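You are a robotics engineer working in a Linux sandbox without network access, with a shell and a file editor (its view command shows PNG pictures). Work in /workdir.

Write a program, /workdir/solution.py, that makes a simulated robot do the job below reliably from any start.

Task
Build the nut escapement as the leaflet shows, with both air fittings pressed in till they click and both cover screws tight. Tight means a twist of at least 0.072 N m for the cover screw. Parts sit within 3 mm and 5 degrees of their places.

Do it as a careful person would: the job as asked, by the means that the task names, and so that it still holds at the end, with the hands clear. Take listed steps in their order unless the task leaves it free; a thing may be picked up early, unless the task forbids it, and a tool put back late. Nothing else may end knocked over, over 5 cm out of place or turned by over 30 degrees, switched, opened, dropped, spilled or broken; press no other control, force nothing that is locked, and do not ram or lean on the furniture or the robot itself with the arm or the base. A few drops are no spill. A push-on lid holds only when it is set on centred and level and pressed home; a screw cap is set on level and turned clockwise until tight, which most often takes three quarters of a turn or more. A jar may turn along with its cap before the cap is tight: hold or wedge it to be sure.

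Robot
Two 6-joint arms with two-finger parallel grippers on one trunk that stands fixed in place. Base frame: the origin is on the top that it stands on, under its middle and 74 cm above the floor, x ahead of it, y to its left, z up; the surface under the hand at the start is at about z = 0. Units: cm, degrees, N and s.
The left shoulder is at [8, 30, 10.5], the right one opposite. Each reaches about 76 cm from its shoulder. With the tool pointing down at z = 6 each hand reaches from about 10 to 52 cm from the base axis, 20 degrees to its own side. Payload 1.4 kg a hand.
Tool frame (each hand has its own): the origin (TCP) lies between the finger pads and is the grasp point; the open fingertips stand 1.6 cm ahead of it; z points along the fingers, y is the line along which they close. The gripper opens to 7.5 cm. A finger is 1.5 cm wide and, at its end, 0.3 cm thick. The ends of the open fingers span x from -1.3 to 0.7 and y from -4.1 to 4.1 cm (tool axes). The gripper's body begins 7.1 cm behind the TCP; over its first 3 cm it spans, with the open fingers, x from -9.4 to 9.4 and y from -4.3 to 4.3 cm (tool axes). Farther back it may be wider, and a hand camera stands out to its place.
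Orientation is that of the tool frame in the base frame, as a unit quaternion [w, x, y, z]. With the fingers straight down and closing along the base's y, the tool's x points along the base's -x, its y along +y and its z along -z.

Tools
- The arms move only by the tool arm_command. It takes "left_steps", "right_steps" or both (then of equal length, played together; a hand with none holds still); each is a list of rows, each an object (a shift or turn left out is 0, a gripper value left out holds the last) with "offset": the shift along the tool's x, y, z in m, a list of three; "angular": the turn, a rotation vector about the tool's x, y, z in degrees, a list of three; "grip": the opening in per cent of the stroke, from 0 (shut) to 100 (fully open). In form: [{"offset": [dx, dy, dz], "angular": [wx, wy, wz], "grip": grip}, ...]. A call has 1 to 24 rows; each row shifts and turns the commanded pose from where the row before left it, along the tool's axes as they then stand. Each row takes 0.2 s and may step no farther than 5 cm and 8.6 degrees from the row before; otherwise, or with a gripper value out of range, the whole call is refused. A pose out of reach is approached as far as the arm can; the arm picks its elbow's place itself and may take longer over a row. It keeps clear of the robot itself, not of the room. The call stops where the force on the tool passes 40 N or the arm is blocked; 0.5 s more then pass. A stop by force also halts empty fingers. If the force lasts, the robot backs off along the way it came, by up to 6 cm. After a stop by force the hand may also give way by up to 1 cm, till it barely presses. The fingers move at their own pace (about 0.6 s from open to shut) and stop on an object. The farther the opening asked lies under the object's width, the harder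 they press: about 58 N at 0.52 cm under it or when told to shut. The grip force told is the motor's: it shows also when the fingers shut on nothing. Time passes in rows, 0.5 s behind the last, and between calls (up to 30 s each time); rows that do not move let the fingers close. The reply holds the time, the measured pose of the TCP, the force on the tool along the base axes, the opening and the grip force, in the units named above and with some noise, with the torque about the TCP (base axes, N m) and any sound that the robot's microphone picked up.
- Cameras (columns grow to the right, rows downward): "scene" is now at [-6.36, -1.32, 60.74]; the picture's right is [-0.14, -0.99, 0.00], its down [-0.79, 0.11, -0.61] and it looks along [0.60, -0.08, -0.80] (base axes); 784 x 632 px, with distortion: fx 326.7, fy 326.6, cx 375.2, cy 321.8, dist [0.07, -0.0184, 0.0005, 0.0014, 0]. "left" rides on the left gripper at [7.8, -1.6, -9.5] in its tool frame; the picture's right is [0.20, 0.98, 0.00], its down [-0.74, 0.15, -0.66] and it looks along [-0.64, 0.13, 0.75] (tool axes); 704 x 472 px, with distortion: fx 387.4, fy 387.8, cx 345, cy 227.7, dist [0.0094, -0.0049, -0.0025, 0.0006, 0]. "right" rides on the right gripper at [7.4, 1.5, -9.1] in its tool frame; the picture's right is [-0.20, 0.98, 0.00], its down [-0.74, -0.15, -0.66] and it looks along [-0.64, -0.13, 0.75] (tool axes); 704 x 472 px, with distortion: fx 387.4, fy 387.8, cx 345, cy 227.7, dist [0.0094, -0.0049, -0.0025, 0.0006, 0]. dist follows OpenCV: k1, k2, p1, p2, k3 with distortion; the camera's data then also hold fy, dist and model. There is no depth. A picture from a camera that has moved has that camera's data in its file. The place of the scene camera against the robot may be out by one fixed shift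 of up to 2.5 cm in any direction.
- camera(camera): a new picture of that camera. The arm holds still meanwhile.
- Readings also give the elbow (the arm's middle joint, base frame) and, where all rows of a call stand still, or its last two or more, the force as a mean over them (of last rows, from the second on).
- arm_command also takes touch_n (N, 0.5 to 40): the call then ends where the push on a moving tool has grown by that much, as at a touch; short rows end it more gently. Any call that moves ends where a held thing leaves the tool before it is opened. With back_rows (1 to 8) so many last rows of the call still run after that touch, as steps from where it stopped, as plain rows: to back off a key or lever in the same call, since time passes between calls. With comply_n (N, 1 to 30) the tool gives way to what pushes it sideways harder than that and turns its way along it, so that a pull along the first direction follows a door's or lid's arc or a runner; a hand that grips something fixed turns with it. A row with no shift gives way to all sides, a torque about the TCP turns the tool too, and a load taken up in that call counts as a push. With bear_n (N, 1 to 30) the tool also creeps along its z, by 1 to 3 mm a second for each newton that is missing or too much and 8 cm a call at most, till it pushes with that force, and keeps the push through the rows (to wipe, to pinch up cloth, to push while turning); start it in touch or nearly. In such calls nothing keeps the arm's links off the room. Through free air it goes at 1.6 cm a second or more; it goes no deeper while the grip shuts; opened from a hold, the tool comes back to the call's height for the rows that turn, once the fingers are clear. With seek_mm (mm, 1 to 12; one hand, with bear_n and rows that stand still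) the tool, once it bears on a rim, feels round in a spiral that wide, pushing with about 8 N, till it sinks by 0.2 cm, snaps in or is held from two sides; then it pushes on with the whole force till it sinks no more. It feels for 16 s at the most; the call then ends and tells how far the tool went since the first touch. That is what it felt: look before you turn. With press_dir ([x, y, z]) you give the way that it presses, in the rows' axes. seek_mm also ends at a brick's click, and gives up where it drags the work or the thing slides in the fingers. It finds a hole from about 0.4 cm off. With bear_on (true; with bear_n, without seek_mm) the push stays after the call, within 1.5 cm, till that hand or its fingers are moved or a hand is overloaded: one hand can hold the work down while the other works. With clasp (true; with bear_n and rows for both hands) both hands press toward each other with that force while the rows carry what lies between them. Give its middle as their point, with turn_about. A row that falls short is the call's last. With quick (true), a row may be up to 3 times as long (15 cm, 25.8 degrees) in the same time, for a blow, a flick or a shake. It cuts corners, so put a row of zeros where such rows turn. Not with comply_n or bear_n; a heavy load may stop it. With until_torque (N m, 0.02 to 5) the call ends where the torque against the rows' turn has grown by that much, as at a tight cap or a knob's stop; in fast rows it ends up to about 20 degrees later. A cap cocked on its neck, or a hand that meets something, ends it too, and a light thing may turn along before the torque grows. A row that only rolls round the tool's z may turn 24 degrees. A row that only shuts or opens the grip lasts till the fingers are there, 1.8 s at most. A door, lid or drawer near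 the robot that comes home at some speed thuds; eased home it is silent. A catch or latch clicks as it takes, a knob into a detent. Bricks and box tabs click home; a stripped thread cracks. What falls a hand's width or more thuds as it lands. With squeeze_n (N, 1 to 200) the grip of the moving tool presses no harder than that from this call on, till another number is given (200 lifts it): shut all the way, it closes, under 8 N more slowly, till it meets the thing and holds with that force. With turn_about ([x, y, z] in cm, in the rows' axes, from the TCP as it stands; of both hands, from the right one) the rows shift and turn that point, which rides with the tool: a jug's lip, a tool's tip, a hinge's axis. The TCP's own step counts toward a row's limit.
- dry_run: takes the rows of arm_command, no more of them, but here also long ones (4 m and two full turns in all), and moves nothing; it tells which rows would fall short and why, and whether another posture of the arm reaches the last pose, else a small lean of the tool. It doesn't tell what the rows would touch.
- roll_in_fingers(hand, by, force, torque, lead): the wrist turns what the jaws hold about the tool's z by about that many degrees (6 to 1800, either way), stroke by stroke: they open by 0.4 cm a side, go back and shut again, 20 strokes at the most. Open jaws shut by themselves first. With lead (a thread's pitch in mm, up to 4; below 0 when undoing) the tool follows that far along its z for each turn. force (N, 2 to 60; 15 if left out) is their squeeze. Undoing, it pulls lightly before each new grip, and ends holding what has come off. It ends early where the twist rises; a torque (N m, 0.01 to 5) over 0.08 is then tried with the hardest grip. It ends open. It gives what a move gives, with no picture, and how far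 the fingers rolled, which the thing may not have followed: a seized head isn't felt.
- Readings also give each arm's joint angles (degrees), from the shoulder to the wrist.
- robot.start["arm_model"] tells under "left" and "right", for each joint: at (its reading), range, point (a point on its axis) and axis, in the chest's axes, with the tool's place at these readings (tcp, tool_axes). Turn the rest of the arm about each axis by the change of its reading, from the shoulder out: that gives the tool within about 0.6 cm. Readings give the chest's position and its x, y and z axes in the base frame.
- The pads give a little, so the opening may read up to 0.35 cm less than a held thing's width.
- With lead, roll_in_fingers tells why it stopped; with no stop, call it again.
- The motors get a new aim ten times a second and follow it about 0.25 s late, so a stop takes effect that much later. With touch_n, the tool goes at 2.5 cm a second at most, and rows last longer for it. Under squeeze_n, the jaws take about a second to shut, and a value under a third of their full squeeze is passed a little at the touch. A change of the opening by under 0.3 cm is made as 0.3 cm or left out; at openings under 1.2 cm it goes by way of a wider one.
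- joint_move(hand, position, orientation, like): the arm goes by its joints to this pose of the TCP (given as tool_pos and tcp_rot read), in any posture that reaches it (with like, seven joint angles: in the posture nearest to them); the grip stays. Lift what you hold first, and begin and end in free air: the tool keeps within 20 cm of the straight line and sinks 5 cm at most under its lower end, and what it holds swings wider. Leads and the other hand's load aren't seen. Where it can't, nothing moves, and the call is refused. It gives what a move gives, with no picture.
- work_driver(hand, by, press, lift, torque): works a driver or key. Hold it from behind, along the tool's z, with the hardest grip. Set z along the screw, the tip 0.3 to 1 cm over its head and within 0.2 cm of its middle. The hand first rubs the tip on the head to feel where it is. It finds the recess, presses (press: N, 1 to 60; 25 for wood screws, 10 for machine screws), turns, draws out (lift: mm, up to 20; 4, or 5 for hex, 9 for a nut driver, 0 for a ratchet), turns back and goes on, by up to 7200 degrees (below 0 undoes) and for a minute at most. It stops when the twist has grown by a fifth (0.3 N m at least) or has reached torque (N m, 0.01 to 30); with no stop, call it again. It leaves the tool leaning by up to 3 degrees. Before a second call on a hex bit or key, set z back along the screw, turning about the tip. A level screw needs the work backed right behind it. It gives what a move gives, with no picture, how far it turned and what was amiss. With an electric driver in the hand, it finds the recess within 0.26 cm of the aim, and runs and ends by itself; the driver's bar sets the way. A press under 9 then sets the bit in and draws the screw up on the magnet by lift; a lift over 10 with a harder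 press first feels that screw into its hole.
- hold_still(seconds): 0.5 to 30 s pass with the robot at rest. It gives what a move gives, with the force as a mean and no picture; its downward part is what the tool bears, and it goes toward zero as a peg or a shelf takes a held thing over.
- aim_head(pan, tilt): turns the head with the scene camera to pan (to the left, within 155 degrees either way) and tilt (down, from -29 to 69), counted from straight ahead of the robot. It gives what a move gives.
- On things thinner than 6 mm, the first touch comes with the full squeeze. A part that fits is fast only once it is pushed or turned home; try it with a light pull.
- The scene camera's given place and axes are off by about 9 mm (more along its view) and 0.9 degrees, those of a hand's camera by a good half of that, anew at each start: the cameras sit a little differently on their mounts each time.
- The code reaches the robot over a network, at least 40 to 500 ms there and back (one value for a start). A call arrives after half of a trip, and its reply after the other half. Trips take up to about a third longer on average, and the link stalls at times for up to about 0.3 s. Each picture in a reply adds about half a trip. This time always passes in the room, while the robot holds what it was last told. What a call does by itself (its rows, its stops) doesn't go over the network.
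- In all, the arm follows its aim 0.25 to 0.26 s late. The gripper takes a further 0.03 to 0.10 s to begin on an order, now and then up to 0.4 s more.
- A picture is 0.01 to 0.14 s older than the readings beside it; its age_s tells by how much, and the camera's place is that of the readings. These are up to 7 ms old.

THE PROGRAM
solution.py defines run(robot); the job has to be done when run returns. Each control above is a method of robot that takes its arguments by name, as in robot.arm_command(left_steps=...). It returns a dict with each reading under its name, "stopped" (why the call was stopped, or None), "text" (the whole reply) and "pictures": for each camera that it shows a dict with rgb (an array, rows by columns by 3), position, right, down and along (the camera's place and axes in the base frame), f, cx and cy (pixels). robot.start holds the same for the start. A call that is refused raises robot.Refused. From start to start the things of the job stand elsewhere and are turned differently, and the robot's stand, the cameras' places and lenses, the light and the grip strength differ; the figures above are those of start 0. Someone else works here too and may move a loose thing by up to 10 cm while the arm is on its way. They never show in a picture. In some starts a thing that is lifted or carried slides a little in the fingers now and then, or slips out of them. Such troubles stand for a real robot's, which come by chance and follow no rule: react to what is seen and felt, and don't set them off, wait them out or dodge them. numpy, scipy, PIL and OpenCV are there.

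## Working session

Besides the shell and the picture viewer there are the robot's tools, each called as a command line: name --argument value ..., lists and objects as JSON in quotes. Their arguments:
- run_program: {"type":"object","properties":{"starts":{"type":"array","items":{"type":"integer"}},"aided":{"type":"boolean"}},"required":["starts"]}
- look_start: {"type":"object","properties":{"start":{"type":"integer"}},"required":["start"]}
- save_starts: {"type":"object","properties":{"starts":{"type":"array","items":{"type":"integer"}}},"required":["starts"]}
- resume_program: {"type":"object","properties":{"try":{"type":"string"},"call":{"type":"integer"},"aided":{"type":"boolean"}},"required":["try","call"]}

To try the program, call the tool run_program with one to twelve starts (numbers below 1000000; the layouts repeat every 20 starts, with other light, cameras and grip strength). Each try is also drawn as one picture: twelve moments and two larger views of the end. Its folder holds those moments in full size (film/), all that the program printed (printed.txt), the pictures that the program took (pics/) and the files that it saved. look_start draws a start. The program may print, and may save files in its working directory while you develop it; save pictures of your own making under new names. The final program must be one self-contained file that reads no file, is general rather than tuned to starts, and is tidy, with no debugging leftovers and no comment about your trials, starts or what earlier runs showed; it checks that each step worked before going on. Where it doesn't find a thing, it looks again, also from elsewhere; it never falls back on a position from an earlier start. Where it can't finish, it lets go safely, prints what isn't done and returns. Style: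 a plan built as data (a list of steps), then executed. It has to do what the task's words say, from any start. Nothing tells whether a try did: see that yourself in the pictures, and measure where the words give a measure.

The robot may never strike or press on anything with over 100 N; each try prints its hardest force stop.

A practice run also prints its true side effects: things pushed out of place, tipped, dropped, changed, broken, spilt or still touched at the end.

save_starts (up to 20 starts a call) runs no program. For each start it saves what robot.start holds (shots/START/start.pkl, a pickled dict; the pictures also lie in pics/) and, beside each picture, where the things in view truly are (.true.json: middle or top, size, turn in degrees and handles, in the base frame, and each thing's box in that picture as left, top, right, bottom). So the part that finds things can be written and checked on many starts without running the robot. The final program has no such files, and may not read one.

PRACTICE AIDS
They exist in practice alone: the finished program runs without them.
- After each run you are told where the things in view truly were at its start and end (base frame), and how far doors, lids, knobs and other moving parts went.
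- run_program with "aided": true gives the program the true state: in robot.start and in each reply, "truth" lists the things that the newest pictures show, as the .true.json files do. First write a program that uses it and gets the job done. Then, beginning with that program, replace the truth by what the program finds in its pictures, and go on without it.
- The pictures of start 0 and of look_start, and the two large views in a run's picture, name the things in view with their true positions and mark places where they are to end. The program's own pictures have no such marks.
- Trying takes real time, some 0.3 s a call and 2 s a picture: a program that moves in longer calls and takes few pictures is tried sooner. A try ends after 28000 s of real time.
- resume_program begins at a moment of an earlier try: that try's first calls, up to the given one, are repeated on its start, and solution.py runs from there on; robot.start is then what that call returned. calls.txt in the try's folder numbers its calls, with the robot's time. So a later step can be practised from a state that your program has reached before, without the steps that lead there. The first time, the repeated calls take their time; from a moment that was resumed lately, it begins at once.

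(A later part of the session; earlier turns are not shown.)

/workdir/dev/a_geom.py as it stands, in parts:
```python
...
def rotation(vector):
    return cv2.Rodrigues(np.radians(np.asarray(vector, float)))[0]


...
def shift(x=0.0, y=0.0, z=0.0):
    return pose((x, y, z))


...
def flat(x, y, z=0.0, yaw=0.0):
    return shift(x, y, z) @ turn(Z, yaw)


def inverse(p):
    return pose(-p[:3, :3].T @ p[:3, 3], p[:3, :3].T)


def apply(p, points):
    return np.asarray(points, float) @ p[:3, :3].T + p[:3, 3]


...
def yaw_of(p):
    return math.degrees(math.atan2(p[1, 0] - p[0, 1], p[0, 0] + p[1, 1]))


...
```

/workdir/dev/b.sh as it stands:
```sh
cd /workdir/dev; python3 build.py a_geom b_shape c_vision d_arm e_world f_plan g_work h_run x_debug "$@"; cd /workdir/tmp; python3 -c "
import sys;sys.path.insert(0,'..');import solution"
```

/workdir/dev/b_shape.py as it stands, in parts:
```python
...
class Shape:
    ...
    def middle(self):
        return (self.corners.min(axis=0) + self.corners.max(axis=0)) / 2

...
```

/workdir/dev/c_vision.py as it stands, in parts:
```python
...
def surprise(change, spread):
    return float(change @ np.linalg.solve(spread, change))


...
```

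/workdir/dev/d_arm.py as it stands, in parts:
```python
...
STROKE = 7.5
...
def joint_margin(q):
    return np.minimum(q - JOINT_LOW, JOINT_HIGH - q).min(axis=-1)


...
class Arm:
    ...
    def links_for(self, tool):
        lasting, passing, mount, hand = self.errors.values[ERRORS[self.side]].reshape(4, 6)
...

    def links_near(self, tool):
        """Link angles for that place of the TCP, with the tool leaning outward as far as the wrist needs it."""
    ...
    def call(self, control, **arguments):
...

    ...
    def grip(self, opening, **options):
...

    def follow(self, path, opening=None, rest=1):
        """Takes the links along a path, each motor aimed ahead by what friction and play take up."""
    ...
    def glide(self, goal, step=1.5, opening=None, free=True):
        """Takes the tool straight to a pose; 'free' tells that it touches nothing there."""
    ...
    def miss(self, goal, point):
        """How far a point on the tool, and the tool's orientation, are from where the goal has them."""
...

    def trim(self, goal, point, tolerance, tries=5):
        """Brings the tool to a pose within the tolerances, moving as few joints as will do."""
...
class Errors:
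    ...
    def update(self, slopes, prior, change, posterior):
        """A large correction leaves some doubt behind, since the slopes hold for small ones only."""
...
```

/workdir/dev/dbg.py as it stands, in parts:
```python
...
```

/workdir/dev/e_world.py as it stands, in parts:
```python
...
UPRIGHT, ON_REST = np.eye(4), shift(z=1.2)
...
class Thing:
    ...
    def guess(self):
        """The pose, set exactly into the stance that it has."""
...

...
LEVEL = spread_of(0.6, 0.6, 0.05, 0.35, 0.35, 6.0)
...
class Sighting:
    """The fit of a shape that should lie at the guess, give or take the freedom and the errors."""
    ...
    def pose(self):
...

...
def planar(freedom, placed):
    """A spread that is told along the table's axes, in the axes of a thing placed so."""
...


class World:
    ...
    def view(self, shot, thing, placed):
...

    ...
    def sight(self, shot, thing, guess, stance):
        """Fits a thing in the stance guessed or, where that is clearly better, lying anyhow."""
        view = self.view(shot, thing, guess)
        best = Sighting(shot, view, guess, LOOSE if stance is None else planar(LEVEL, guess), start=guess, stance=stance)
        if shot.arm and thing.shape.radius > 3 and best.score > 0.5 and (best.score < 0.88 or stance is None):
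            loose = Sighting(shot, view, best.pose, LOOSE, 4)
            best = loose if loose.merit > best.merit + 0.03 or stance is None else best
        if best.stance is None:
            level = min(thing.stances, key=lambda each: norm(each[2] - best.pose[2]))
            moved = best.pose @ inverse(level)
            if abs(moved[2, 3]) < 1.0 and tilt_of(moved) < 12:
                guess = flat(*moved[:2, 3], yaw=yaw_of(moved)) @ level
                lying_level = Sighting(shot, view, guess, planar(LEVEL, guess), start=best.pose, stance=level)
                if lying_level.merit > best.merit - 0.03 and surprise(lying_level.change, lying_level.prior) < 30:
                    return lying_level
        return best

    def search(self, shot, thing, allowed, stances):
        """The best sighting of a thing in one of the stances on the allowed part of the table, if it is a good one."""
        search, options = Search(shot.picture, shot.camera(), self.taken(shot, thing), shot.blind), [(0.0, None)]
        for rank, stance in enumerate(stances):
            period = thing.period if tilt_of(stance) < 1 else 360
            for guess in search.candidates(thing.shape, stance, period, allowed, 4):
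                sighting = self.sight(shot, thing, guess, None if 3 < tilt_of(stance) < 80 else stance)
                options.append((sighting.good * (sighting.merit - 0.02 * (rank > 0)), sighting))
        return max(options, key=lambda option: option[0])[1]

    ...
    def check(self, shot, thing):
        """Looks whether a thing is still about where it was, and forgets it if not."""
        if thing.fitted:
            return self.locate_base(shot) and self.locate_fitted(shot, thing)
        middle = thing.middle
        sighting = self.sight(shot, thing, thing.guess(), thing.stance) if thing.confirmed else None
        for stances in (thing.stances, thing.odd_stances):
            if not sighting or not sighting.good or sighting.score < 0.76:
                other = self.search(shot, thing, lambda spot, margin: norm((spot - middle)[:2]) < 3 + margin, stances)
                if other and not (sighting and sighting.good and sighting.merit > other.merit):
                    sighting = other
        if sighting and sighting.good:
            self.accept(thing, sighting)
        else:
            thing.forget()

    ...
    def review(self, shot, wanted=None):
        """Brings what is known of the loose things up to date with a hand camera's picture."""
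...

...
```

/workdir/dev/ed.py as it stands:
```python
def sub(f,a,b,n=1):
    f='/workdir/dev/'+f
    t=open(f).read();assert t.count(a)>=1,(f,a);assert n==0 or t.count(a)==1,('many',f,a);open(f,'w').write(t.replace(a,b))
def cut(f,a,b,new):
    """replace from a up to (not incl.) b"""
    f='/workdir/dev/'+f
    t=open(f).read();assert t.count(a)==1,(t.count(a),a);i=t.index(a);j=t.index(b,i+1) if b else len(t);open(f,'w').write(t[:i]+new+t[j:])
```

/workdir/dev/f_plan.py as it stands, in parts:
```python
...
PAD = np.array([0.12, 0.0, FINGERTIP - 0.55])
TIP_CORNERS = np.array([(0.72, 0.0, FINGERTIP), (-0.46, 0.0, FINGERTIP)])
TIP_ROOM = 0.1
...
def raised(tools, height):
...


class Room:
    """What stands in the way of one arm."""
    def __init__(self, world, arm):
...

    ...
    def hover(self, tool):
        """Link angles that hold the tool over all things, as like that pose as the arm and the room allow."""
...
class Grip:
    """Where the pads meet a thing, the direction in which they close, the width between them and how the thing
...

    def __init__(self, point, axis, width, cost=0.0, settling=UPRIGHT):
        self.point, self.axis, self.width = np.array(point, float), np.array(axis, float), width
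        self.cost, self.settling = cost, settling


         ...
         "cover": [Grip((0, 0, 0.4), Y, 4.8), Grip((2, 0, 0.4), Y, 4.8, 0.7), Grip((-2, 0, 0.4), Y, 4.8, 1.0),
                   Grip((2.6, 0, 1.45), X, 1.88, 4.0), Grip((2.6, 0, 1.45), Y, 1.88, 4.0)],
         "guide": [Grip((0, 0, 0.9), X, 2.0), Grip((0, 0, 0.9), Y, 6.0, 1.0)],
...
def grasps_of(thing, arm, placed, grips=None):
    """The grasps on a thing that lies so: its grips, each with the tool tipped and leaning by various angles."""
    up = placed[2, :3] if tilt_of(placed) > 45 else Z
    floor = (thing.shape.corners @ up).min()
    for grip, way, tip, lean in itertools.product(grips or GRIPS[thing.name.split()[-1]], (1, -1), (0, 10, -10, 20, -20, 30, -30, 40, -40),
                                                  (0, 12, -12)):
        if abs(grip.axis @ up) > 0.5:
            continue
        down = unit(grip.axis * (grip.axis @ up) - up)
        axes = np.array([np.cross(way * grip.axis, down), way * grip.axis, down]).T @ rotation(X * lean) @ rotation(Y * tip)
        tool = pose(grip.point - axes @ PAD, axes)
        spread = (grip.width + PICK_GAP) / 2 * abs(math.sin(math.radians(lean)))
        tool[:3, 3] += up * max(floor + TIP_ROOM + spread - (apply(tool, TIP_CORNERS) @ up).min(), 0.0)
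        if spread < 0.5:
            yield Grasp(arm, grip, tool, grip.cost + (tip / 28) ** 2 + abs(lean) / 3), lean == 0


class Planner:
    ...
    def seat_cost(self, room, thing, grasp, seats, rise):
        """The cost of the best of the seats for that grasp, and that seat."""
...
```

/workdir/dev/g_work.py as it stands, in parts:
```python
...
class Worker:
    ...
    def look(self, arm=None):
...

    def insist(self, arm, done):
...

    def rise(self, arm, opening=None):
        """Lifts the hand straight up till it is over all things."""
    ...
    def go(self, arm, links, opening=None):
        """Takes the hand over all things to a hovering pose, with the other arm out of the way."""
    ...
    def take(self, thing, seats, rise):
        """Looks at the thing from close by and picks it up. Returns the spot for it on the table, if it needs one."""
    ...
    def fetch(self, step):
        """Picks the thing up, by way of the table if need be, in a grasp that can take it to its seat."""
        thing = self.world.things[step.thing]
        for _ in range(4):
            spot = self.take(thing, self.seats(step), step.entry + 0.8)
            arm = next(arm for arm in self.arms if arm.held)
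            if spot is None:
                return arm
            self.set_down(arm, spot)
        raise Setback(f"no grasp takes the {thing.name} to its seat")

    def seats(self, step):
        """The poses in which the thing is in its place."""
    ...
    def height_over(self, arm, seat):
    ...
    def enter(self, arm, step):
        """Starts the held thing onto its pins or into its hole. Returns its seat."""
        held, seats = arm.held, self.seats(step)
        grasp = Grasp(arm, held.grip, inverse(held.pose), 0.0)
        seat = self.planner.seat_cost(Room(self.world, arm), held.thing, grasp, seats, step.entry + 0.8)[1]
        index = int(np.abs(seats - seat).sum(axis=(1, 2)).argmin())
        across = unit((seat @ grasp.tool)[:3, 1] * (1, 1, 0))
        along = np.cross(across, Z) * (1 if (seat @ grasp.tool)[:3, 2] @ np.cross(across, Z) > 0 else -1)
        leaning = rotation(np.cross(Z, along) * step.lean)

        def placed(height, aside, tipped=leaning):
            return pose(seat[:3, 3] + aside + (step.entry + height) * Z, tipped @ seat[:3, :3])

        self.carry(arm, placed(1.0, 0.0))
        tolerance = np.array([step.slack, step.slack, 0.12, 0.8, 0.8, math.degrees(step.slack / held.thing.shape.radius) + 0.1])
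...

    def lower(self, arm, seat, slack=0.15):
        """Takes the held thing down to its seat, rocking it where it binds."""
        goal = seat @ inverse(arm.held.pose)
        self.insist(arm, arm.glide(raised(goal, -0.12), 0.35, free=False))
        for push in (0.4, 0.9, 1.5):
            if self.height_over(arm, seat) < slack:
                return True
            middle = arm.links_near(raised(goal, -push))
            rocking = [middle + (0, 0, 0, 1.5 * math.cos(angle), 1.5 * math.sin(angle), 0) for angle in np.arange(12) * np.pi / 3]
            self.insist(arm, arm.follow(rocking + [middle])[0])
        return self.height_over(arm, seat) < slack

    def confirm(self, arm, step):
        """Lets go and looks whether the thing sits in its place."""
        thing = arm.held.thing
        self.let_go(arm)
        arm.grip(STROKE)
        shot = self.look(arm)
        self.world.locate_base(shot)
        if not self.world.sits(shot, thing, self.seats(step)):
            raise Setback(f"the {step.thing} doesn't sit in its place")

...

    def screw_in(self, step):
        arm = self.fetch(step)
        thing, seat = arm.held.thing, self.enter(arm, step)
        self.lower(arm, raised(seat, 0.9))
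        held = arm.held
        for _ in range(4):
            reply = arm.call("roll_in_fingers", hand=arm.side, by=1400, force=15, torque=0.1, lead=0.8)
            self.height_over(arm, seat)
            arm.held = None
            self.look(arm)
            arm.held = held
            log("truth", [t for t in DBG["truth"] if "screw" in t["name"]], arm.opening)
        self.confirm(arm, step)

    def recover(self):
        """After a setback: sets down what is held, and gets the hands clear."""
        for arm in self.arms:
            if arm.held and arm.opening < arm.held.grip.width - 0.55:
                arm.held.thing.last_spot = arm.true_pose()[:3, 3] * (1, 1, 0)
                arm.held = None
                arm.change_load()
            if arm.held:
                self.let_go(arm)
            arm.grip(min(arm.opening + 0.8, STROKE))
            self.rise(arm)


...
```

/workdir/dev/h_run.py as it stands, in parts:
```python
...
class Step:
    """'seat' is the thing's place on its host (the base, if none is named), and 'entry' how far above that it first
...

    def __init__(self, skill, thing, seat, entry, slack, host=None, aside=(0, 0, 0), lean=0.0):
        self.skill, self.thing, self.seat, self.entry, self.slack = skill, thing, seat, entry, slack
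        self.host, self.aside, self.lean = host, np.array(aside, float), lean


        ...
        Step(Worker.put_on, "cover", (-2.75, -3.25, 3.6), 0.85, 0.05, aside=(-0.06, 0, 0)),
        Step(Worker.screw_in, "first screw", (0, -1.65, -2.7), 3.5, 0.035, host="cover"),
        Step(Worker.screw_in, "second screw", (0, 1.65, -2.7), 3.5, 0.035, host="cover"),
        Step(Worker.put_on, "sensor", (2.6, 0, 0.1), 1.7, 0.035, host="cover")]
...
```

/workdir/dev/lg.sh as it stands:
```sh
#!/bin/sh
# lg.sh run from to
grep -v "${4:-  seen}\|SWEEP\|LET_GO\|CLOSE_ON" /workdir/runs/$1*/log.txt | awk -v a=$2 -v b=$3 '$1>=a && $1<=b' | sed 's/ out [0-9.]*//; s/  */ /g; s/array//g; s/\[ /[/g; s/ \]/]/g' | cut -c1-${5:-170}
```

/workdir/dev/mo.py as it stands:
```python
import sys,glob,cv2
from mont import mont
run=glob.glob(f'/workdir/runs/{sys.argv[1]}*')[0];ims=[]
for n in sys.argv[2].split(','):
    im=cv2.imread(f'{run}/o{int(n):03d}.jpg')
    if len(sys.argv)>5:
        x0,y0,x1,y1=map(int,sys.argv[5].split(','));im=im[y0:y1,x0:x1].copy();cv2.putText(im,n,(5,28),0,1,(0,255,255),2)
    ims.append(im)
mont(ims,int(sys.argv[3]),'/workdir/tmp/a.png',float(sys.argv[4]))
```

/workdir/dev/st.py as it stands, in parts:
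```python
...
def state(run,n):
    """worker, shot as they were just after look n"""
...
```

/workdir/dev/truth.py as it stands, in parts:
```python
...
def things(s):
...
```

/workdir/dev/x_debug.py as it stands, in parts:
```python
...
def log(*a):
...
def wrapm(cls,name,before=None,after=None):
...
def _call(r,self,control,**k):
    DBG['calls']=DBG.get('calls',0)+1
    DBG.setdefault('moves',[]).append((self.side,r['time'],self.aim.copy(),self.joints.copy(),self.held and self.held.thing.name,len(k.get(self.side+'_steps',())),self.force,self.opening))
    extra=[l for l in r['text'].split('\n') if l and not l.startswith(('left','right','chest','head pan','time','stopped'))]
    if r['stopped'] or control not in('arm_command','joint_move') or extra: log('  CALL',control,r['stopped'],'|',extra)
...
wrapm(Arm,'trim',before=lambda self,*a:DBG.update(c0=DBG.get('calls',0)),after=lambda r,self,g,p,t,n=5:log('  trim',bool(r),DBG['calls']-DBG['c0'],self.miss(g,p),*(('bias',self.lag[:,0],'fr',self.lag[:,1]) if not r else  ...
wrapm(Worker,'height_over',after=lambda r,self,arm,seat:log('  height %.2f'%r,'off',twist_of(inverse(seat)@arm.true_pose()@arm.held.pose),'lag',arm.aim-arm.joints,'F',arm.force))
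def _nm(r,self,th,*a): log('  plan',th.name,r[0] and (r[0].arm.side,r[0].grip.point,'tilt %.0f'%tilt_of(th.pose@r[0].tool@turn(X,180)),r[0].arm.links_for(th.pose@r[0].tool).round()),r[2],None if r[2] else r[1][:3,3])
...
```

View /workdir/tmp/a.png

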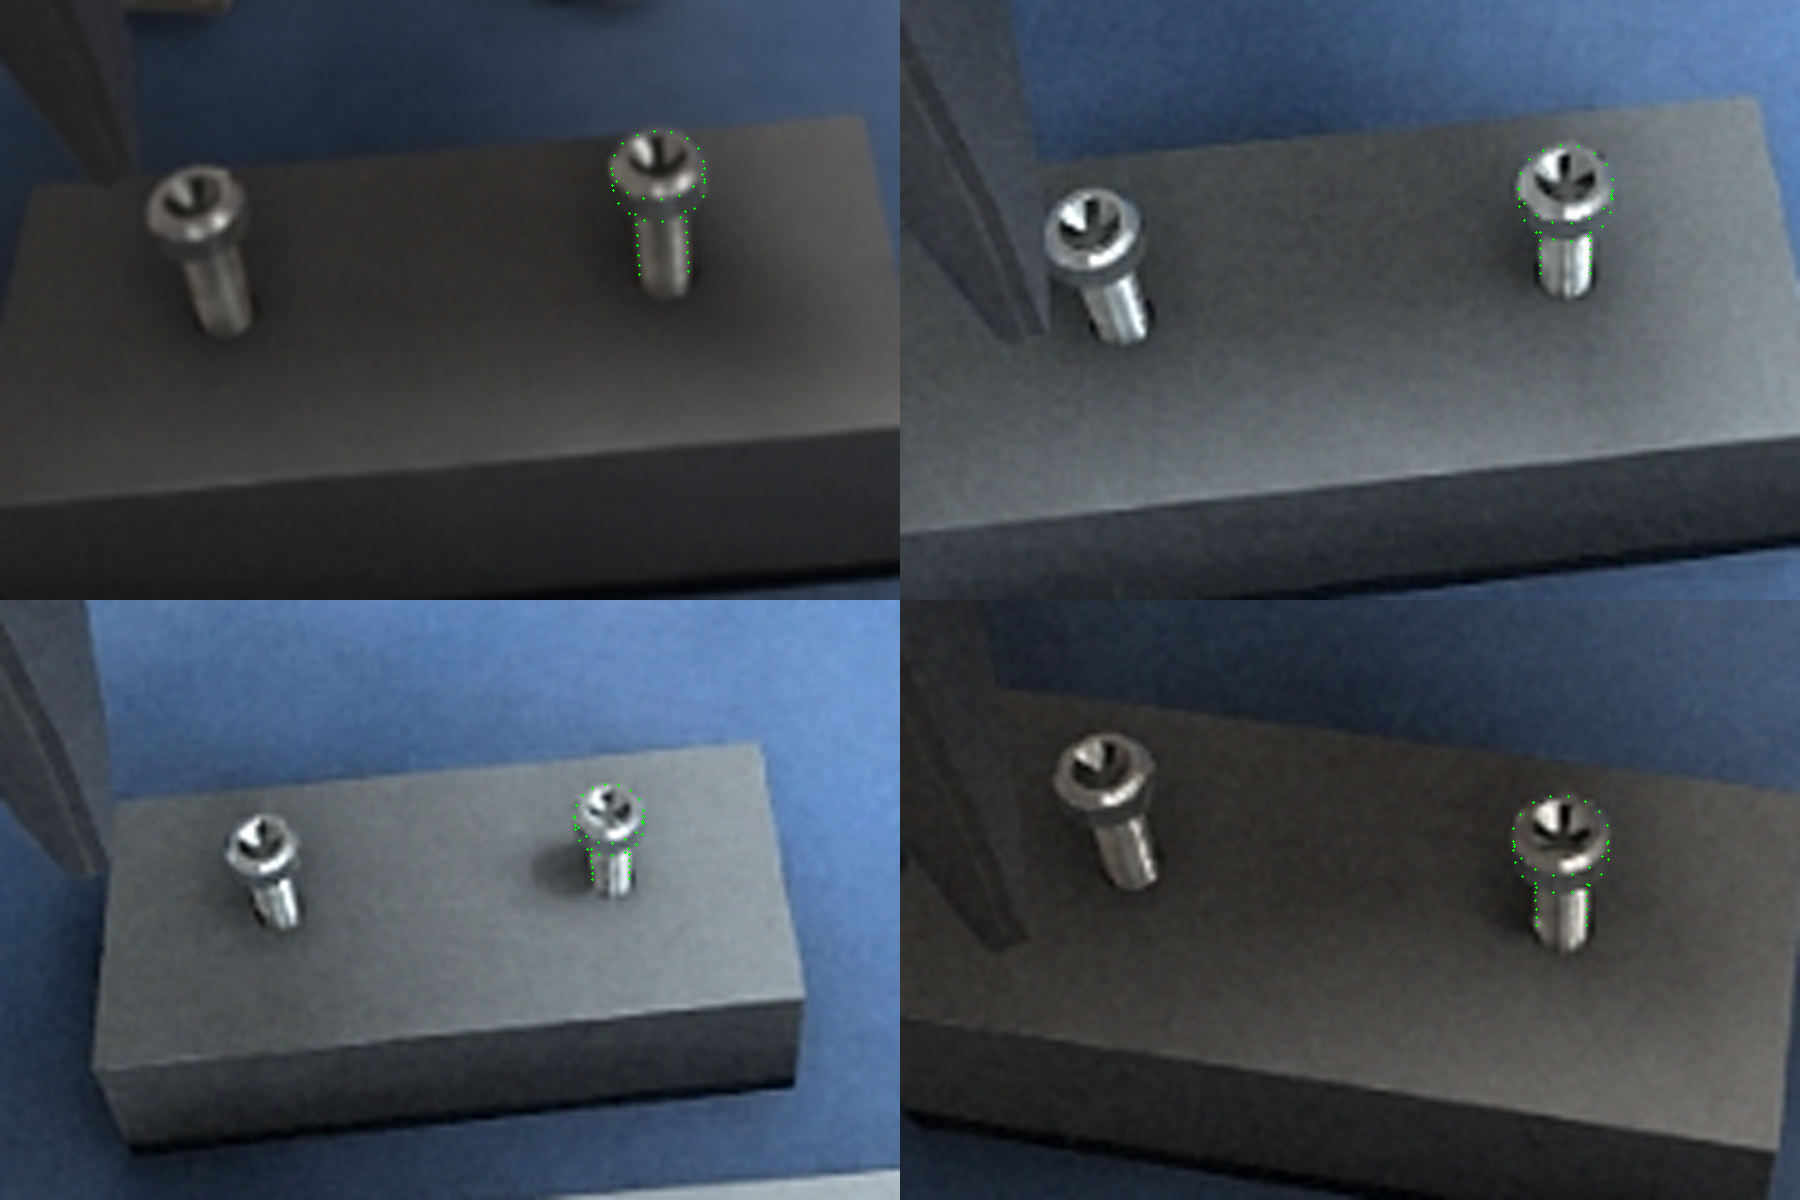

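```bash
cd /workdir/dev; python3 - <<'E'
from ed import *
sub('e_world.py','''        sighting = self.sight(shot, thing, thing.guess(), thing.stance) if thing.confirmed else None
''','''        sighting = self.sight(shot, thing, thing.guess(), thing.stance) if thing.confirmed or thing in self.screws else None
''')
sub('h_run.py','(0, -1.65, -2.7), 3.5','(0, -1.65, -1.8), 2.6')
sub('h_run.py','(0, 1.65, -2.7), 3.5','(0, 1.65, -1.8), 2.6')
cut('g_work.py','    def screw_in','    def recover','''    def screw_in(self, step):
        thing = self.world.things[step.thing]
        if not thing.fitted:
            arm = self.fetch(step)
            self.lower(arm, self.enter(arm, step))
            self.confirm(arm, step)
        self.probe(thing, step)

''')
E
cat > q1.py <<'E'
PLAN=[s for s in PLAN if s.thing in ('plate','first rail','second rail','cover','first screw','second screw')]
def probe(self,thing,step):
    w=self.world
    T=lambda:log('truth',[(t['centre'],t['yaw'],t['tilt']) for t in DBG['truth'] if t['name'] in('cover screw','escapement base')])
    T()
    P=thing.pose;opts=[]
    for arm in self.arms:
        for yaw in range(0,360,10):
            tools=np.array([pose(apply(P,(0,0,3.62)),rotation(Z*(yaw+d))@rotation(Y*180))@shift(*-PAD*(0,1,1)-(0,0,0.3)) for d in range(-70,71,10)])
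            opts.append((-joint_margin(arm.links_for(tools)).min(),len(opts),arm,tools))
    m,_,arm,tools=min(opts,key=lambda o:o[:2]);log('roll',arm.side,m,arm.links_for(tools[[0,7,-1]]).round())
    goal=tools[7]
    self.go(arm,Room(w,arm).hover(goal),STROKE)
    arm.glide(raised(goal,1.2),opening=3.0);w.check(self.look(arm),thing)
    goal[:3,3]+=thing.pose[:3,3]-P[:3,3]
    arm.glide(raised(goal,0.6),opening=1.8);arm.trim(raised(goal,0.6),PAD,np.array([0.1, 0.1, 0.3, 1.5, 1.5, 1.5]), 3)
    arm.glide(goal,0.5);arm.trim(goal, PAD, np.array([0.08, 0.08, 0.06, 1.2, 1.2, 1.2]), 4)
    self.look(arm);T()
    for i in range(6):
        r=arm.call('roll_in_fingers',hand=arm.side,by=(200,400,800,900,900,900)[i],force=15,torque=0.08,lead=0.8)
        log('  after',arm.miss(goal,np.zeros(3)),arm.joints,arm.opening,arm.force)
        self.look(arm);T()
        if r['stopped']: break
    arm.grip(2.5);self.rise(arm)
Worker.probe=probe
E
sh b.sh q1
```

```text
(no output)
```

run_program --starts '[26,29,30]' --aided true

```text
start 26: the program ran to its end; ended at 280 s after 142 calls; force stops 0; side effects: none; picture: runs/022_start26/film.png
truly, at the start (base frame, cm): brass wear plate middle [20.9, 15.0, 1.6], turned -83.0 degrees; track rail middle [27.4, 15.7, 1.7], turned -83.0 degrees; track rail middle [31.9, 16.3, 1.7], turned -83.0 degrees; amber cover middle [43.4, 23.3, 2.1], turned 98.0 degrees; white shuttle middle [34.4, -42.2, 1.4], turned 178.0 degrees; red guide middle [18.8, -21.7, 0.9], turned -142.0 degrees; air cylinder middle [23.2, -35.1, 1.4], turned -140.0 degrees; orange sensor middle [56.2, -26.0, 2.6], turned 129.0 degrees; air fitting middle [20.8, -28.4, 0.6], turned -178.0 degrees; air fitting middle [27.6, -16.0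, 0.6], turned 11.0 degrees; cover screw middle [44.1, -21.0, 2.4], turned -89.0 degrees; cover screw middle [44.2, -25.4, 2.4], turned -89.0 degrees; fitting stand middle [38.0, -26.5, 1.2], turned -90.0 degrees; cover rest middle [43.1, 25.6, 0.6], turned -117.0 degrees; screw holder middle [44.1, -23.2, 1.3], turned -89.0 degrees; plate rest middle [25.4, 15.5, 0.6], turned -83.0 degrees
truly, at the end (base frame, cm): brass wear plate middle [29.5, 0.0, 2.2], turned -90.0 degrees; track rail middle [27.9, 15.8, 1.7], turned -60.0 degrees; track rail middle [27.8, 0.0, 3.1], turned -90.0 degrees; amber cover middle [43.4, 23.3, 2.1], turned 98.0 degrees; white shuttle middle [34.4, -42.2, 1.4], turned 178.0 degrees; red guide middle [18.8, -21.7, 0.9], turned -142.0 degrees; air cylinder middle [23.2, -35.1, 1.4], turned -140.0 degrees; orange sensor middle [56.2, -26.0, 2.6], turned 129.0 degrees; air fitting middle [20.8, -28.4, 0.6], turned -178.0 degrees; air fitting middle [27.6, -16.0, 0.6], turned 11.0 degrees; cover screw middle [44.1, -21.0, 2.4], turned -89.0 degrees; cover screw middle [44.2, -25.4, 2.4], turned -89.0 degrees; fitting stand middle [38.0, -26.5, 1.2], turned -90.0 degrees; cover rest middle [43.1, 25.6, 0.6], turned -117.0 degrees; plate rest middle [25.4, 15.5, 0.6], turned -83.0 degrees; screw holder middle [44.1, -23.2, 1.3], turned -89.0 degrees
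Setback: the second rail slipped out of the fingers.
Setback: no grasp fits the second rail where it lies.
Not done: second rail, cover, first screw, second screw.
fitted 2 pics 30 cpu 50

start 29: the program ran to its end; ended at 389 s after 233 calls; force stops 0; side effects: none; picture: runs/022_start29/film.png
truly, at the start (base frame, cm): brass wear plate middle [26.4, 31.1, 1.6], turned -125.0 degrees; track rail middle [31.7, 27.3, 1.7], turned -125.0 degrees; track rail middle [35.5, 24.7, 1.7], turned -125.0 degrees; amber cover middle [44.2, 41.3, 0.9], turned -106.0 degrees; white shuttle middle [17.8, -2.0, 1.4], turned 135.0 degrees; red guide middle [18.6, 15.9, 0.9], turned -60.0 degrees; air cylinder middle [26.6, -10.3, 1.4], turned -20.0 degrees; orange sensor middle [52.5, -15.8, 2.6], turned -114.0 degrees; air fitting middle [31.6, -14.1, 0.6], turned 99.0 degrees; air fitting middle [28.8, -25.5, 0.6], turned 23.0 degrees; cover screw middle [44.6, -13.1, 2.4], turned -80.0 degrees; cover screw middle [45.4, -17.4, 2.4], turned -80.0 degrees; cover rest middle [44.8, 31.2, 0.6], turned -101.0 degrees; plate rest middle [30.1, 28.5, 0.6], turned -125.0 degrees; fitting stand middle [38.0, -16.5, 1.2], turned -90.0 degrees; screw holder middle [45.0, -15.3, 1.3], turned -80.0 degrees
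truly, at the end (base frame, cm): brass wear plate middle [29.5, 10.0, 2.2], turned 90.0 degrees; track rail middle [27.9, 10.0, 3.1], turned 90.0 degrees; track rail middle [31.1, 10.0, 3.1], turned 90.0 degrees; amber cover middle [29.5, 10.0, 4.5], turned -90.0 degrees; white shuttle middle [17.8, -2.0, 1.4], turned 135.0 degrees; red guide middle [18.6, 15.9, 0.9], turned -60.0 degrees; air cylinder middle [26.6, -10.3, 1.4], turned -20.0 degrees; orange sensor middle [52.5, -15.8, 2.6], turned -114.0 degrees; air fitting middle [31.6, -14.1, 0.6], turned 99.0 degrees; air fitting middle [28.8, -25.5, 0.6], turned 23.0 degrees; cover screw middle [44.6, -13.1, 2.4], turned -79.0 degrees; cover screw middle [27.8, 10.0, 3.3], turned 28.0 degrees; plate rest middle [30.1, 28.5, 0.6], turned -125.0 degrees; cover rest middle [44.8, 31.2, 0.6], turned -101.0 degrees; fitting stand middle [38.0, -16.5, 1.2], turned -90.0 degrees; screw holder middle [45.0, -15.3, 1.3], turned -79.0 degrees
Setback: the first screw doesn't sit in its place.
Setback: the first screw doesn't sit in its place.
Not done: first screw, second screw.
fitted 4 pics 43 cpu 62

start 30: the program ran to its end; ended at 515 s after 284 calls; force stops 1, the hardest at 40 N; side effects: none; picture: runs/022_start30/film.png
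truly, at the start (base frame, cm): brass wear plate middle [16.4, 23.6, 1.6], turned -67.0 degrees; track rail middle [22.4, 26.1, 1.7], turned -67.0 degrees; track rail middle [26.6, 27.9, 1.7], turned -67.0 degrees; amber cover middle [47.1, 31.4, 2.1], turned -75.0 degrees; white shuttle middle [19.2, -15.1, 1.4], turned 60.0 degrees; red guide middle [18.0, 3.1, 0.9], turned 74.0 degrees; air cylinder middle [21.2, -25.9, 1.4], turned -86.0 degrees; orange sensor middle [36.1, -32.5, 2.6], turned 88.0 degrees; air fitting middle [17.7, 9.3, 0.6], turned 133.0 degrees; air fitting middle [31.3, -27.0, 0.6], turned 120.0 degrees; cover screw middle [46.0, -22.7, 2.4], turned -108.0 degrees; cover screw middle [44.6, -26.9, 2.4], turned -108.0 degrees; screw holder middle [45.3, -24.8, 1.3], turned -108.0 degrees; fitting stand middle [38.0, -21.5, 1.2], turned -90.0 degrees; cover rest middle [48.1, 30.1, 0.6], turned -60.0 degrees; plate rest middle [20.5, 25.3, 0.6], turned -67.0 degrees
truly, at the end (base frame, cm): brass wear plate middle [29.5, 5.0, 2.2], turned -90.0 degrees; track rail middle [31.2, 5.0, 3.1], turned -90.0 degrees; track rail middle [27.9, 5.0, 3.1], turned -90.0 degrees; amber cover middle [29.5, 5.0, 4.5], turned -90.0 degrees; white shuttle middle [19.2, -15.1, 1.4], turned 60.0 degrees; red guide middle [18.0, 3.1, 0.9], turned 74.0 degrees; air cylinder middle [21.2, -25.9, 1.4], turned -86.0 degrees; orange sensor middle [36.1, -32.5, 2.6], turned 88.0 degrees; air fitting middle [17.7, 9.3, 0.6], turned 133.0 degrees; air fitting middle [31.3, -27.0, 0.6], turned 120.0 degrees; cover screw middle [46.0, -22.7, 2.4], turned -108.0 degrees; cover screw middle [27.9, 5.0, 3.3], turned -61.0 degrees; plate rest middle [20.5, 25.3, 0.6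], turned -67.0 degrees; fitting stand middle [38.0, -21.5, 1.2], turned -90.0 degrees; cover rest middle [48.1, 30.1, 0.6], turned -60.0 degrees; screw holder middle [45.3, -24.8, 1.3], turned -108.0 degrees
Setback: the right arm was stopped.
Setback: no grasp fits the first screw where it lies.
Not done: first screw, second screw.
fitted 4 pics 47 cpu 66
```

```bash
cd /workdir/dev; sh lg.sh 022_start29 240 900 XXXX 170 | grep -v "seen [^f]" | tail -32; echo; sh lg.sh 022_start30 400 900 XXXX 170 | grep -v "seen [^f]\|trim True" | tail -32; sh lg.sh 022_start26 215 900 XXXX 170 | grep -v "trim True" | tail -22
```

```text
 307.1 #35 height -0.52 off [0.07 0.03 -0.52 -0.23 -0.45 0.02] lag [0.48 2.09 1.14 -0.5 0.84 -0.32] F [3.3 0.6 8.7]
 311.2 #36 base [-0.04 0.04 0.13 0.09 0.09 -0.04] sup 0.92 in 0.99 vis 0.37 n 234 sd [0.009, 0.01, 0.02]
 311.2 #36 SITS first screw False [0.04 0.01 -0.26 0.07 0.21 -4.82] sup 0.93
 311.2 #36 SETBACK the first screw doesn't sit in its place
 311.2 #36 RECOVER
 323.9 #37 base [-0.03 -0.09 -0.05 -0.26 0.04 0.08] sup 0.92 in 0.90 vis 0.52 n 337 sd [0.011, 0.015, 0.021]
 323.9 #37 SITS first screw False [0.05 0.03 -0.38 -0.08 -0.26 -5.25] sup 0.91
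 323.9 #37 plan first screw ('left', ([0. , 0. , 3.65]), 'tilt 10', ([-41., 8., 110., 54., 0., -5.])) True None
 329.9 #38 seen first screw [28.04 10.05 3.3] yaw 145 tilt 1 sup 0.90 in 0.94 vis 0.37 loose
 329.9 #38 plan first screw ('left', ([0. , 0. , 3.65]), 'tilt 1', ([-37., 17., 100., 65., 2., -31.])) True None
 338.4 #39 seen first screw [27.99 10.02 3.07] yaw 145 tilt 3 sup 0.92 in 0.95 vis 0.38 loose
 339.8 #39 trim True 0 [-0.07 -0.07 0.18 -0.02 0.22 -0.14]
 345.9 #39 trim False 4 [0.03 -0.03 -0.08 -0.28 -0.24 0.03] bias [-0.09 0.06 -0.39 -0.08 0.07 -0.17] fr [0.41 1.08 1.16 0.91 0.53 0.6]
 348.2 #39 forget first screw
 348.2 #39 closed 0.75 0.88
 348.2 #39 ENTER
 354.5 #40 held first screw [-0.06 -0. -0.01 -0.05 -1.44 0.] sup 0.93 n 51 open 0.75 true err [0.15 0.09 -0.24] tilt 1.4/2
 354.5 #40 base [0.2 -0. -0.04 -0.07 -0.24 -0.] sup 0.86 in 0.91 vis 0.28 n 177 sd [0.011, 0.015, 0.024]
 354.5 #40 host cover [-2.69 -3.2 3.62 0.07 0.05 0.06]
 363.4 #40 trim False 6 [-0.03 -0.07 0.07 0.19 -0.06 -0.25] bias [-0.34 0.03 -0.73 0.45 0.19 -0.42] fr [0.4 0.98 1.09 0.67 0.44 0.55]
 363.4 #41 held first screw [-0.05 -0.01 -0.01 -0.04 -1.22 -0.] sup 0.94 n 51 open 0.75 true err [-0.09 0.14 -0.14] tilt 0.9/1
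 363.4 #41 base [-0.02 0. -0.02 0.05 0.08 0.05] sup 0.86 in 0.92 vis 0.28 n 179 sd [0.011, 0.014, 0.022]
 363.4 #41 host cover [-2.7 -3.21 3.62 0.09 0.05 0.01]
 368.7 #41 trim True 4 [0.01 0.01 0.03 0.6 -0.36 -0.26]
 370.8 #41 height 1.89 off [0. 0. 1.89 -0.52 -1.06 0.1] lag [-0.03 0.87 -0.13 -0.05 0.61 0.25] F [-0.9 0.9 1.6]
 372.8 #41 height 0.04 off [0.04 -0. 0.04 0.09 0.34 -0.] lag [-0.51 -0.85 0.36 -0.53 0.01 -0.64] F [4.3 -1.4 1.6]
 377.3 #42 base [0.06 -0. 0.02 0.01 -0.11 0.07] sup 0.86 in 0.93 vis 0.25 n 160 sd [0.011, 0.013, 0.021]
 377.3 #42 SITS first screw False [0.05 0.01 -0.26 0.25 0.42 -2.04] sup 0.92
 377.3 #42 SETBACK the first screw doesn't sit in its place
 377.3 #42 RECOVER
 383.7 #43 base [-0.03 -0.06 -0.02 -0.16 0.07 -0.14] sup 0.92 in 0.89 vis 0.48 n 306 sd [0.011, 0.016, 0.022]
 383.7 #43 SITS first screw False [0.02 -0.04 -0.39 0.64 -0.03 -5.37] sup 0.90

 463.8 #43 trim False 6 [0.08 0.09 0.01 0.23 0.22 -0.28] bias [0.1 0.37 -0.59 -0.05 0.12 0.08] fr [0.24 1.36 1.16 0.8 0.56 0.6]
 463.8 #44 held first screw [-0.04 -0.03 -0.02 0.27 -0.6 -0.09] sup 0.87 n 56 open 0.78 true err [0.06 -0.03 -0.1] tilt 0.5/0
 463.8 #44 base [0.05 -0.08 -0.08 -0.15 -0.09 0.] sup 0.88 in 0.94 vis 0.36 n 229 sd [0.008, 0.017, 0.022]
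 463.8 #44 host cover [-2.73 -3.23 3.63 0.04 -0.09 -0.13]
 466.7 #44 height 2.07 off [-0.1 0.16 2.07 0.58 0.63 0.31] lag [0.2 1.96 -0.41 0.61 -0.47 -0.41] F [-1.4 -0.6 1.3]
 469.1 #44 height 1.74 off [0.03 0.17 1.74 -1.07 -0.53 0.18] lag [-0.26 1.09 1.6 -2.71 -0.43 0.71] F [2. 4.2 8.2]
 472.7 #44 height 1.64 off [0.02 0.13 1.64 -1.03 -0.82 -0.29] lag [-0.06 3.88 1.85 -2.99 0.93 0.42] F [-0.6 -2. 12.2]
 474.7 #44 CALL arm_command stopped in row 7 (right hand): the force on the tool passed its limit at 40 N (the readings are from after the stop); the commanded pose is no
 474.7 #44 SETBACK the right arm was stopped
 474.7 #44 RECOVER
 475.9 #44 CALL arm_command None | ['stops so far: 1, the hardest at 40 N']
 477.3 #44 CALL arm_command None | ['stops so far: 1, the hardest at 40 N']
 478.9 #44 CALL arm_command None | ['stops so far: 1, the hardest at 40 N']
 480.3 #44 CALL arm_command None | ['stops so far: 1, the hardest at 40 N']
 481.4 #44 CALL joint_move None | ['stops so far: 1, the hardest at 40 N']
 486.8 #44 CALL arm_command None | ['stops so far: 1, the hardest at 40 N']
 492.2 #44 CALL arm_command None | ['stops so far: 1, the hardest at 40 N']
 492.2 #45 base [-0.02 -0.21 -0.03 -0.4 0.03 -0.13] sup 0.91 in 0.96 vis 0.59 n 403 sd [0.011, 0.014, 0.021]
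 492.2 #45 SITS first screw False [0.03 0.02 -0.26 -0.6 1.63 6.69] sup 0.84
 492.2 #45 plan first screw ('left', ([0. , 0. , 3.65]), 'tilt 12', ([-48., 14., 102., 54., -0., -4.])) True None
 499.2 #45 CALL arm_command None | ['stops so far: 1, the hardest at 40 N']
 499.2 #46 forget driver
 499.2 #46 seen first screw [28.64 4.55 3.27] yaw 127 tilt 2 sup 0.91 in 0.94 vis 0.36 loose
 499.2 #46 plan first screw None True None
 499.2 #46 SETBACK no grasp fits the first screw where it lies
 499.2 #46 RECOVER
 506.1 #46 CALL arm_command None | ['stops so far: 1, the hardest at 40 N']
 507.5 #46 CALL arm_command None | ['stops so far: 1, the hardest at 40 N']
 509.1 #46 CALL arm_command None | ['stops so far: 1, the hardest at 40 N']
 509.1 #47 base [0.04 -0.18 -0.02 -0.35 -0.05 -0.1] sup 0.91 in 0.96 vis 0.58 n 395 sd [0.011, 0.014, 0.02]
 509.1 #47 SITS first screw False [0.03 0.05 -0.37 -0.6 0.59 6.82] sup 0.90
 515.3 #47 CALL arm_command None | ['stops so far: 1, the hardest at 40 N']
 217.8 #26 seen cover rest [42.3 25.91 0.6] yaw 62 tilt 0 sup 0.91 in 0.77 vis 0.35 
 217.8 #26 plan second rail ('left', ([0. , 0. , 0.5]), 'tilt 10', ([-36., -1., 126., 46., 10., 47.])) True None
 231.9 #27 seen second rail [26.15 15.75 1.68] yaw 97 tilt 0 sup 0.95 in 0.99 vis 0.86 
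 231.9 #27 seen plate rest [24.14 15.45 0.48] yaw 97 tilt 3 sup 0.86 in 0.90 vis 0.75 loose
 231.9 #27 plan second rail ('left', ([0. , 0. , 0.5]), 'tilt 10', ([-36., -2., 127., 45., 9., 47.])) True None
 235.0 #28 seen second rail [26.08 15.76 1.68] yaw 97 tilt 0 sup 0.95 in 0.99 vis 0.85 
 243.9 #28 trim False 4 [0.24 -0.18 0.15 -0.34 -0.39 0.09] bias [-0.05 -0.28 -0.46 0.2 -0.19 0.02] fr [0.3 1.03 1.04 0.72 0.59 0.51]
 246.1 #28 forget second rail
 246.1 #28 closed 1.47 1.5
 246.1 #28 ENTER
 247.6 #28 CALL arm_command stopped in row 4 (left hand): the held thing left the tool; the commanded pose is now the measured one | []
 247.6 #28 SETBACK the second rail slippedof the fingers
 247.6 #28 RECOVER
 254.8 #29 seen plate rest [24.02 15.73 0.35] yaw 97 tilt 5 sup 0.83 in 0.81 vis 0.96 loose
 254.8 #29 seen second rail [26.76 16.04 1.46] yaw 119 tilt 15 sup 0.95 in 0.99 vis 0.95 loose
 254.8 #29 plan second rail ('right', ([0. , 0. , 0.5]), 'tilt 17', ([71., 45., 64., 51., 3., -49.])) True None
 268.7 #30 seen second rail [27.08 16.3 1.04] yaw 120 tilt 16 sup 0.93 in 0.99 vis 0.61 loose
 268.7 #30 seen cover [42.55 23.28 2.14] yaw 97 tilt 0 sup 0.92 in 0.55 vis 0.48 
 268.7 #30 seen plate rest [24.36 15.79 0.59] yaw 96 tilt 1 sup 0.88 in 0.99 vis 0.57 
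 268.7 #30 plan second rail None True None
 268.7 #30 SETBACK no grasp fits the second rail where it lies
 268.7 #30 RECOVER
```

```bash
cd /workdir/dev; python3 mo.py 022_start26 29,30 2 0.7; cat > t35.py <<'E'
from st import *
np.set_printoptions(precision=2,suppress=True)
for n in (29,30):
    k,sh=state('022_start26',n);w=k.world;th=w.things['second rail'];w.review(sh,th);print(th.pose,th.middle)
    for z in (1.2,):
        g=flat(*th.middle[:2],z,yaw_of(th.pose));s=Sighting(sh,w.view(sh,th,g),g,planar(LEVEL,g),start=g,stance=ON_REST);print(s.match.support,s.merit,s.change,surprise(s.change,s.prior))
E
python3 t35.py
```

```text
[[-0.49 -0.84 -0.23 26.87]
 [ 0.87 -0.48 -0.11 16.09]
 [-0.02 -0.25  0.97  0.99]
 [ 0.    0.    0.    1.  ]] [26.76 16.04  1.46]
0.9437444545712981 0.9148727254901677 [ 0.06  0.19 -0.02 -0.05 -0.16  0.22] 0.282741611962268
[[-0.51 -0.84 -0.2  27.18]
 [ 0.86 -0.47 -0.19 16.39]
 [ 0.06 -0.27  0.96  0.58]
 [ 0.    0.    0.    1.  ]] [27.08 16.3   1.04]
0.9486328828600488 0.8370010349874634 [-0.17  0.29  0.09 -0.15 -0.43 -0.83] 2.9550657830742213
```

View /workdir/tmp/a.png

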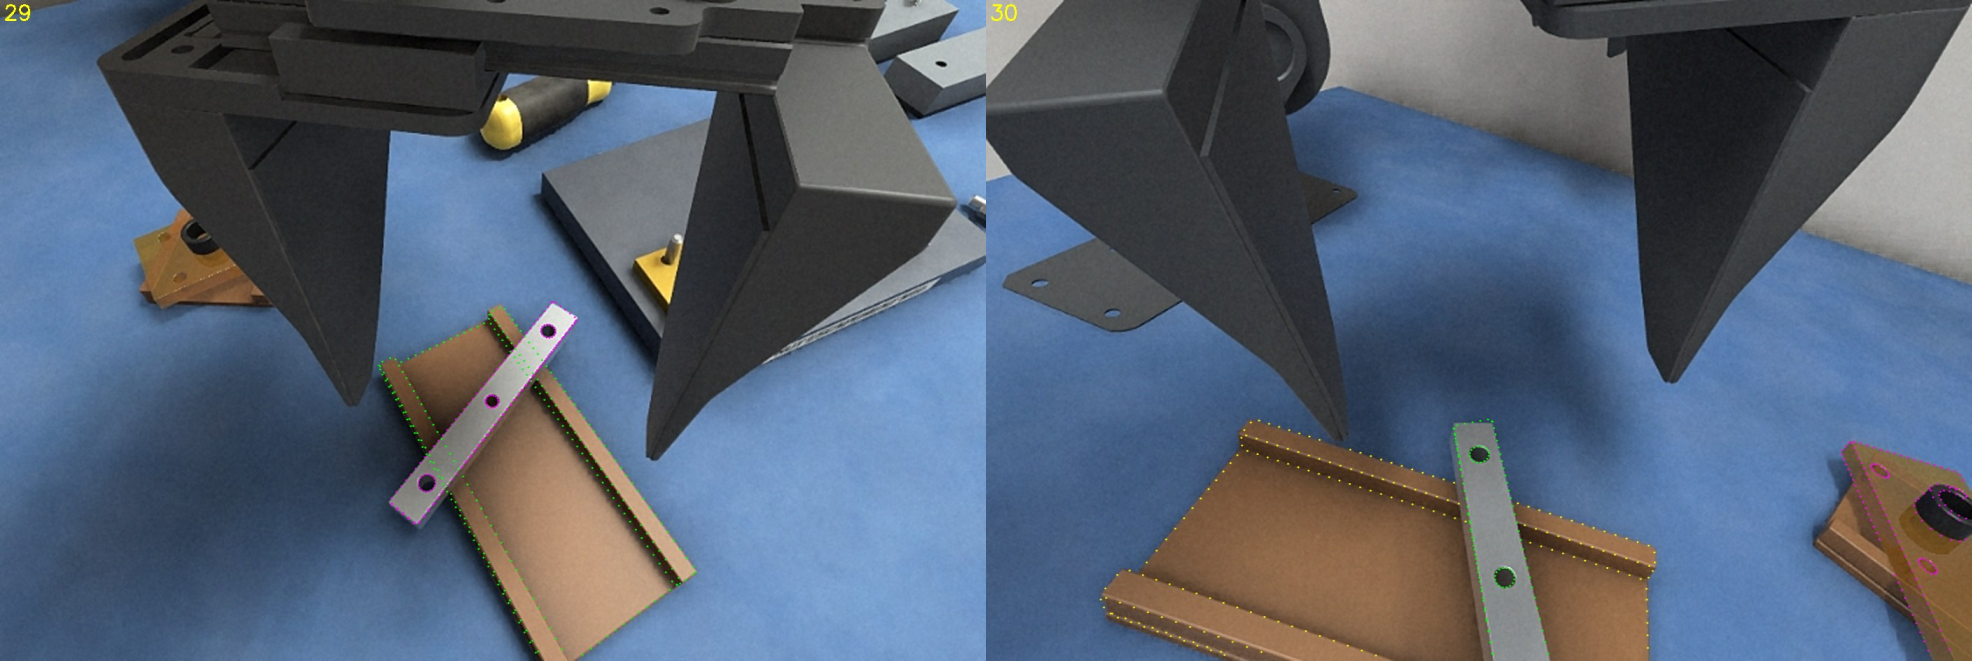

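```bash
cd /workdir/dev; python3 - <<'E'
from ed import *
cut('e_world.py','        if best.stance is None:\n','    def search','''        if best.stance is None:
            middle = apply(best.pose, thing.shape.middle)
            level = min(thing.stances, key=lambda each: abs(apply(each, thing.shape.middle)[2] - middle[2]))
            guess = flat(*middle[:2], yaw=yaw_of(best.pose @ inverse(level))) @ shift(*-apply(level, thing.shape.middle)[:2]) @ level
            lying_level = Sighting(shot, view, guess, planar(LEVEL, guess), start=guess, stance=level)
            if lying_level.merit > best.merit - 0.03 and surprise(lying_level.change, lying_level.prior) < 30:
                return lying_level
        return best

''')
cut('g_work.py','    def lower(','    def confirm','''    def lower(self, arm, seat):
        """Takes the held thing down to its seat bit by bit, rocking it where it binds. Tells whether it got there."""
        goal, pushes = seat @ inverse(arm.held.pose), [0.25, 0.25, 0.5, 0.5, 0.9, 1.4]
        for _ in range(16):
            target = max(self.height_over(arm, seat) - 0.8, -0.12)
            self.insist(arm, arm.glide(raised(goal, target), 0.35, free=False))
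            height = self.height_over(arm, seat)
            if height < 0.15 or not pushes:
                break
            if height > target + 0.27:
                middle = arm.links_near(raised(goal, height - pushes.pop(0)))
                rocking = [middle + (0, 0, 0, 1.2 * math.cos(angle), 1.2 * math.sin(angle), 0) for angle in np.arange(12) * np.pi / 3]
                self.insist(arm, arm.follow(rocking + [middle])[0])
        return height < 0.15

''')
sub('h_run.py','(0, -1.65, -1.8), 2.6','(0, -1.65, -2.25), 3.05')
sub('h_run.py','(0, 1.65, -1.8), 2.6','(0, 1.65, -2.25), 3.05')
sub('h_run.py','host="cover"),\n        Step(Worker.screw_in','host="cover", drop=0.5),\n        Step(Worker.screw_in')
sub('h_run.py','host="cover"),\n        Step(Worker.put_on','host="cover", drop=0.5),\n        Step(Worker.put_on')
sub('h_run.py','lean=0.0):','lean=0.0, drop=0.0):')
sub('h_run.py','self.host, self.aside, self.lean = host, np.array(aside, float), lean','self.host, self.aside, self.lean, self.drop = host, np.array(aside, float), lean, drop')
sub('g_work.py','spot = self.take(thing, self.seats(step), step.entry + 0.8)','spot = self.take(thing, raised(self.seats(step), step.drop), step.entry - step.drop + 0.8)')
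sub('g_work.py','''        seat = self.planner.seat_cost(Room(self.world, arm), held.thing, grasp, seats, step.entry + 0.8)[1]
        index = int(np.abs(seats - seat).sum(axis=(1, 2)).argmin())
''','''        seat = self.planner.seat_cost(Room(self.world, arm), held.thing, grasp, raised(seats, step.drop), step.entry - step.drop + 0.8)[1]
        index = int(np.abs(seats - seat).sum(axis=(1, 2)).argmin())
        seat = seats[index]
''')
sub('g_work.py','''            self.lower(arm, self.enter(arm, step))
            self.confirm(arm, step)
        self.probe''','''            self.lower(arm, raised(self.enter(arm, step), step.drop))
            self.confirm(arm, step)
        self.probe''')
sub('f_plan.py','''    def __init__(self, point, axis, width, cost=0.0, settling=UPRIGHT):''','''    def __init__(self, point, axis, width, cost=0.0, settling=UPRIGHT, floor=0.0):''')
sub('f_plan.py','self.cost, self.settling = cost, settling','self.cost, self.settling, self.floor = cost, settling, floor')
sub('f_plan.py','Grip((2.6, 0, 1.45), X, 1.88, 4.0), Grip((2.6, 0, 1.45), Y, 1.88, 4.0)','Grip((2.6, 0, 1.3), X, 1.88, 4.0, floor=0.77), Grip((2.6, 0, 1.3), Y, 1.88, 4.0, floor=0.77)')
sub('f_plan.py','''        tool[:3, 3] += up * max(floor + TIP_ROOM + spread - (apply(tool, TIP_CORNERS) @ up).min(), 0.0)
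''','''        for normal, level in ((up, floor), (Z, grip.floor)):
            tool[:3, 3] += normal * max(level + TIP_ROOM + spread - (apply(tool, TIP_CORNERS) @ normal).min(), 0.0)
''')
sub('x_debug.py',"'time','stopped'))]","'time','stopped','stops so'))]")
sub('x_debug.py',"wrapm(Worker,'height_over',after=lambda r,self,arm,seat:log(","wrapm(Worker,'height_over',after=lambda r,self,arm,seat:DBG.get('hc')!=DBG['calls'] and not DBG.update(hc=DBG['calls']) and log(")
E
sh b.sh q1
```

```text
(no output)
```

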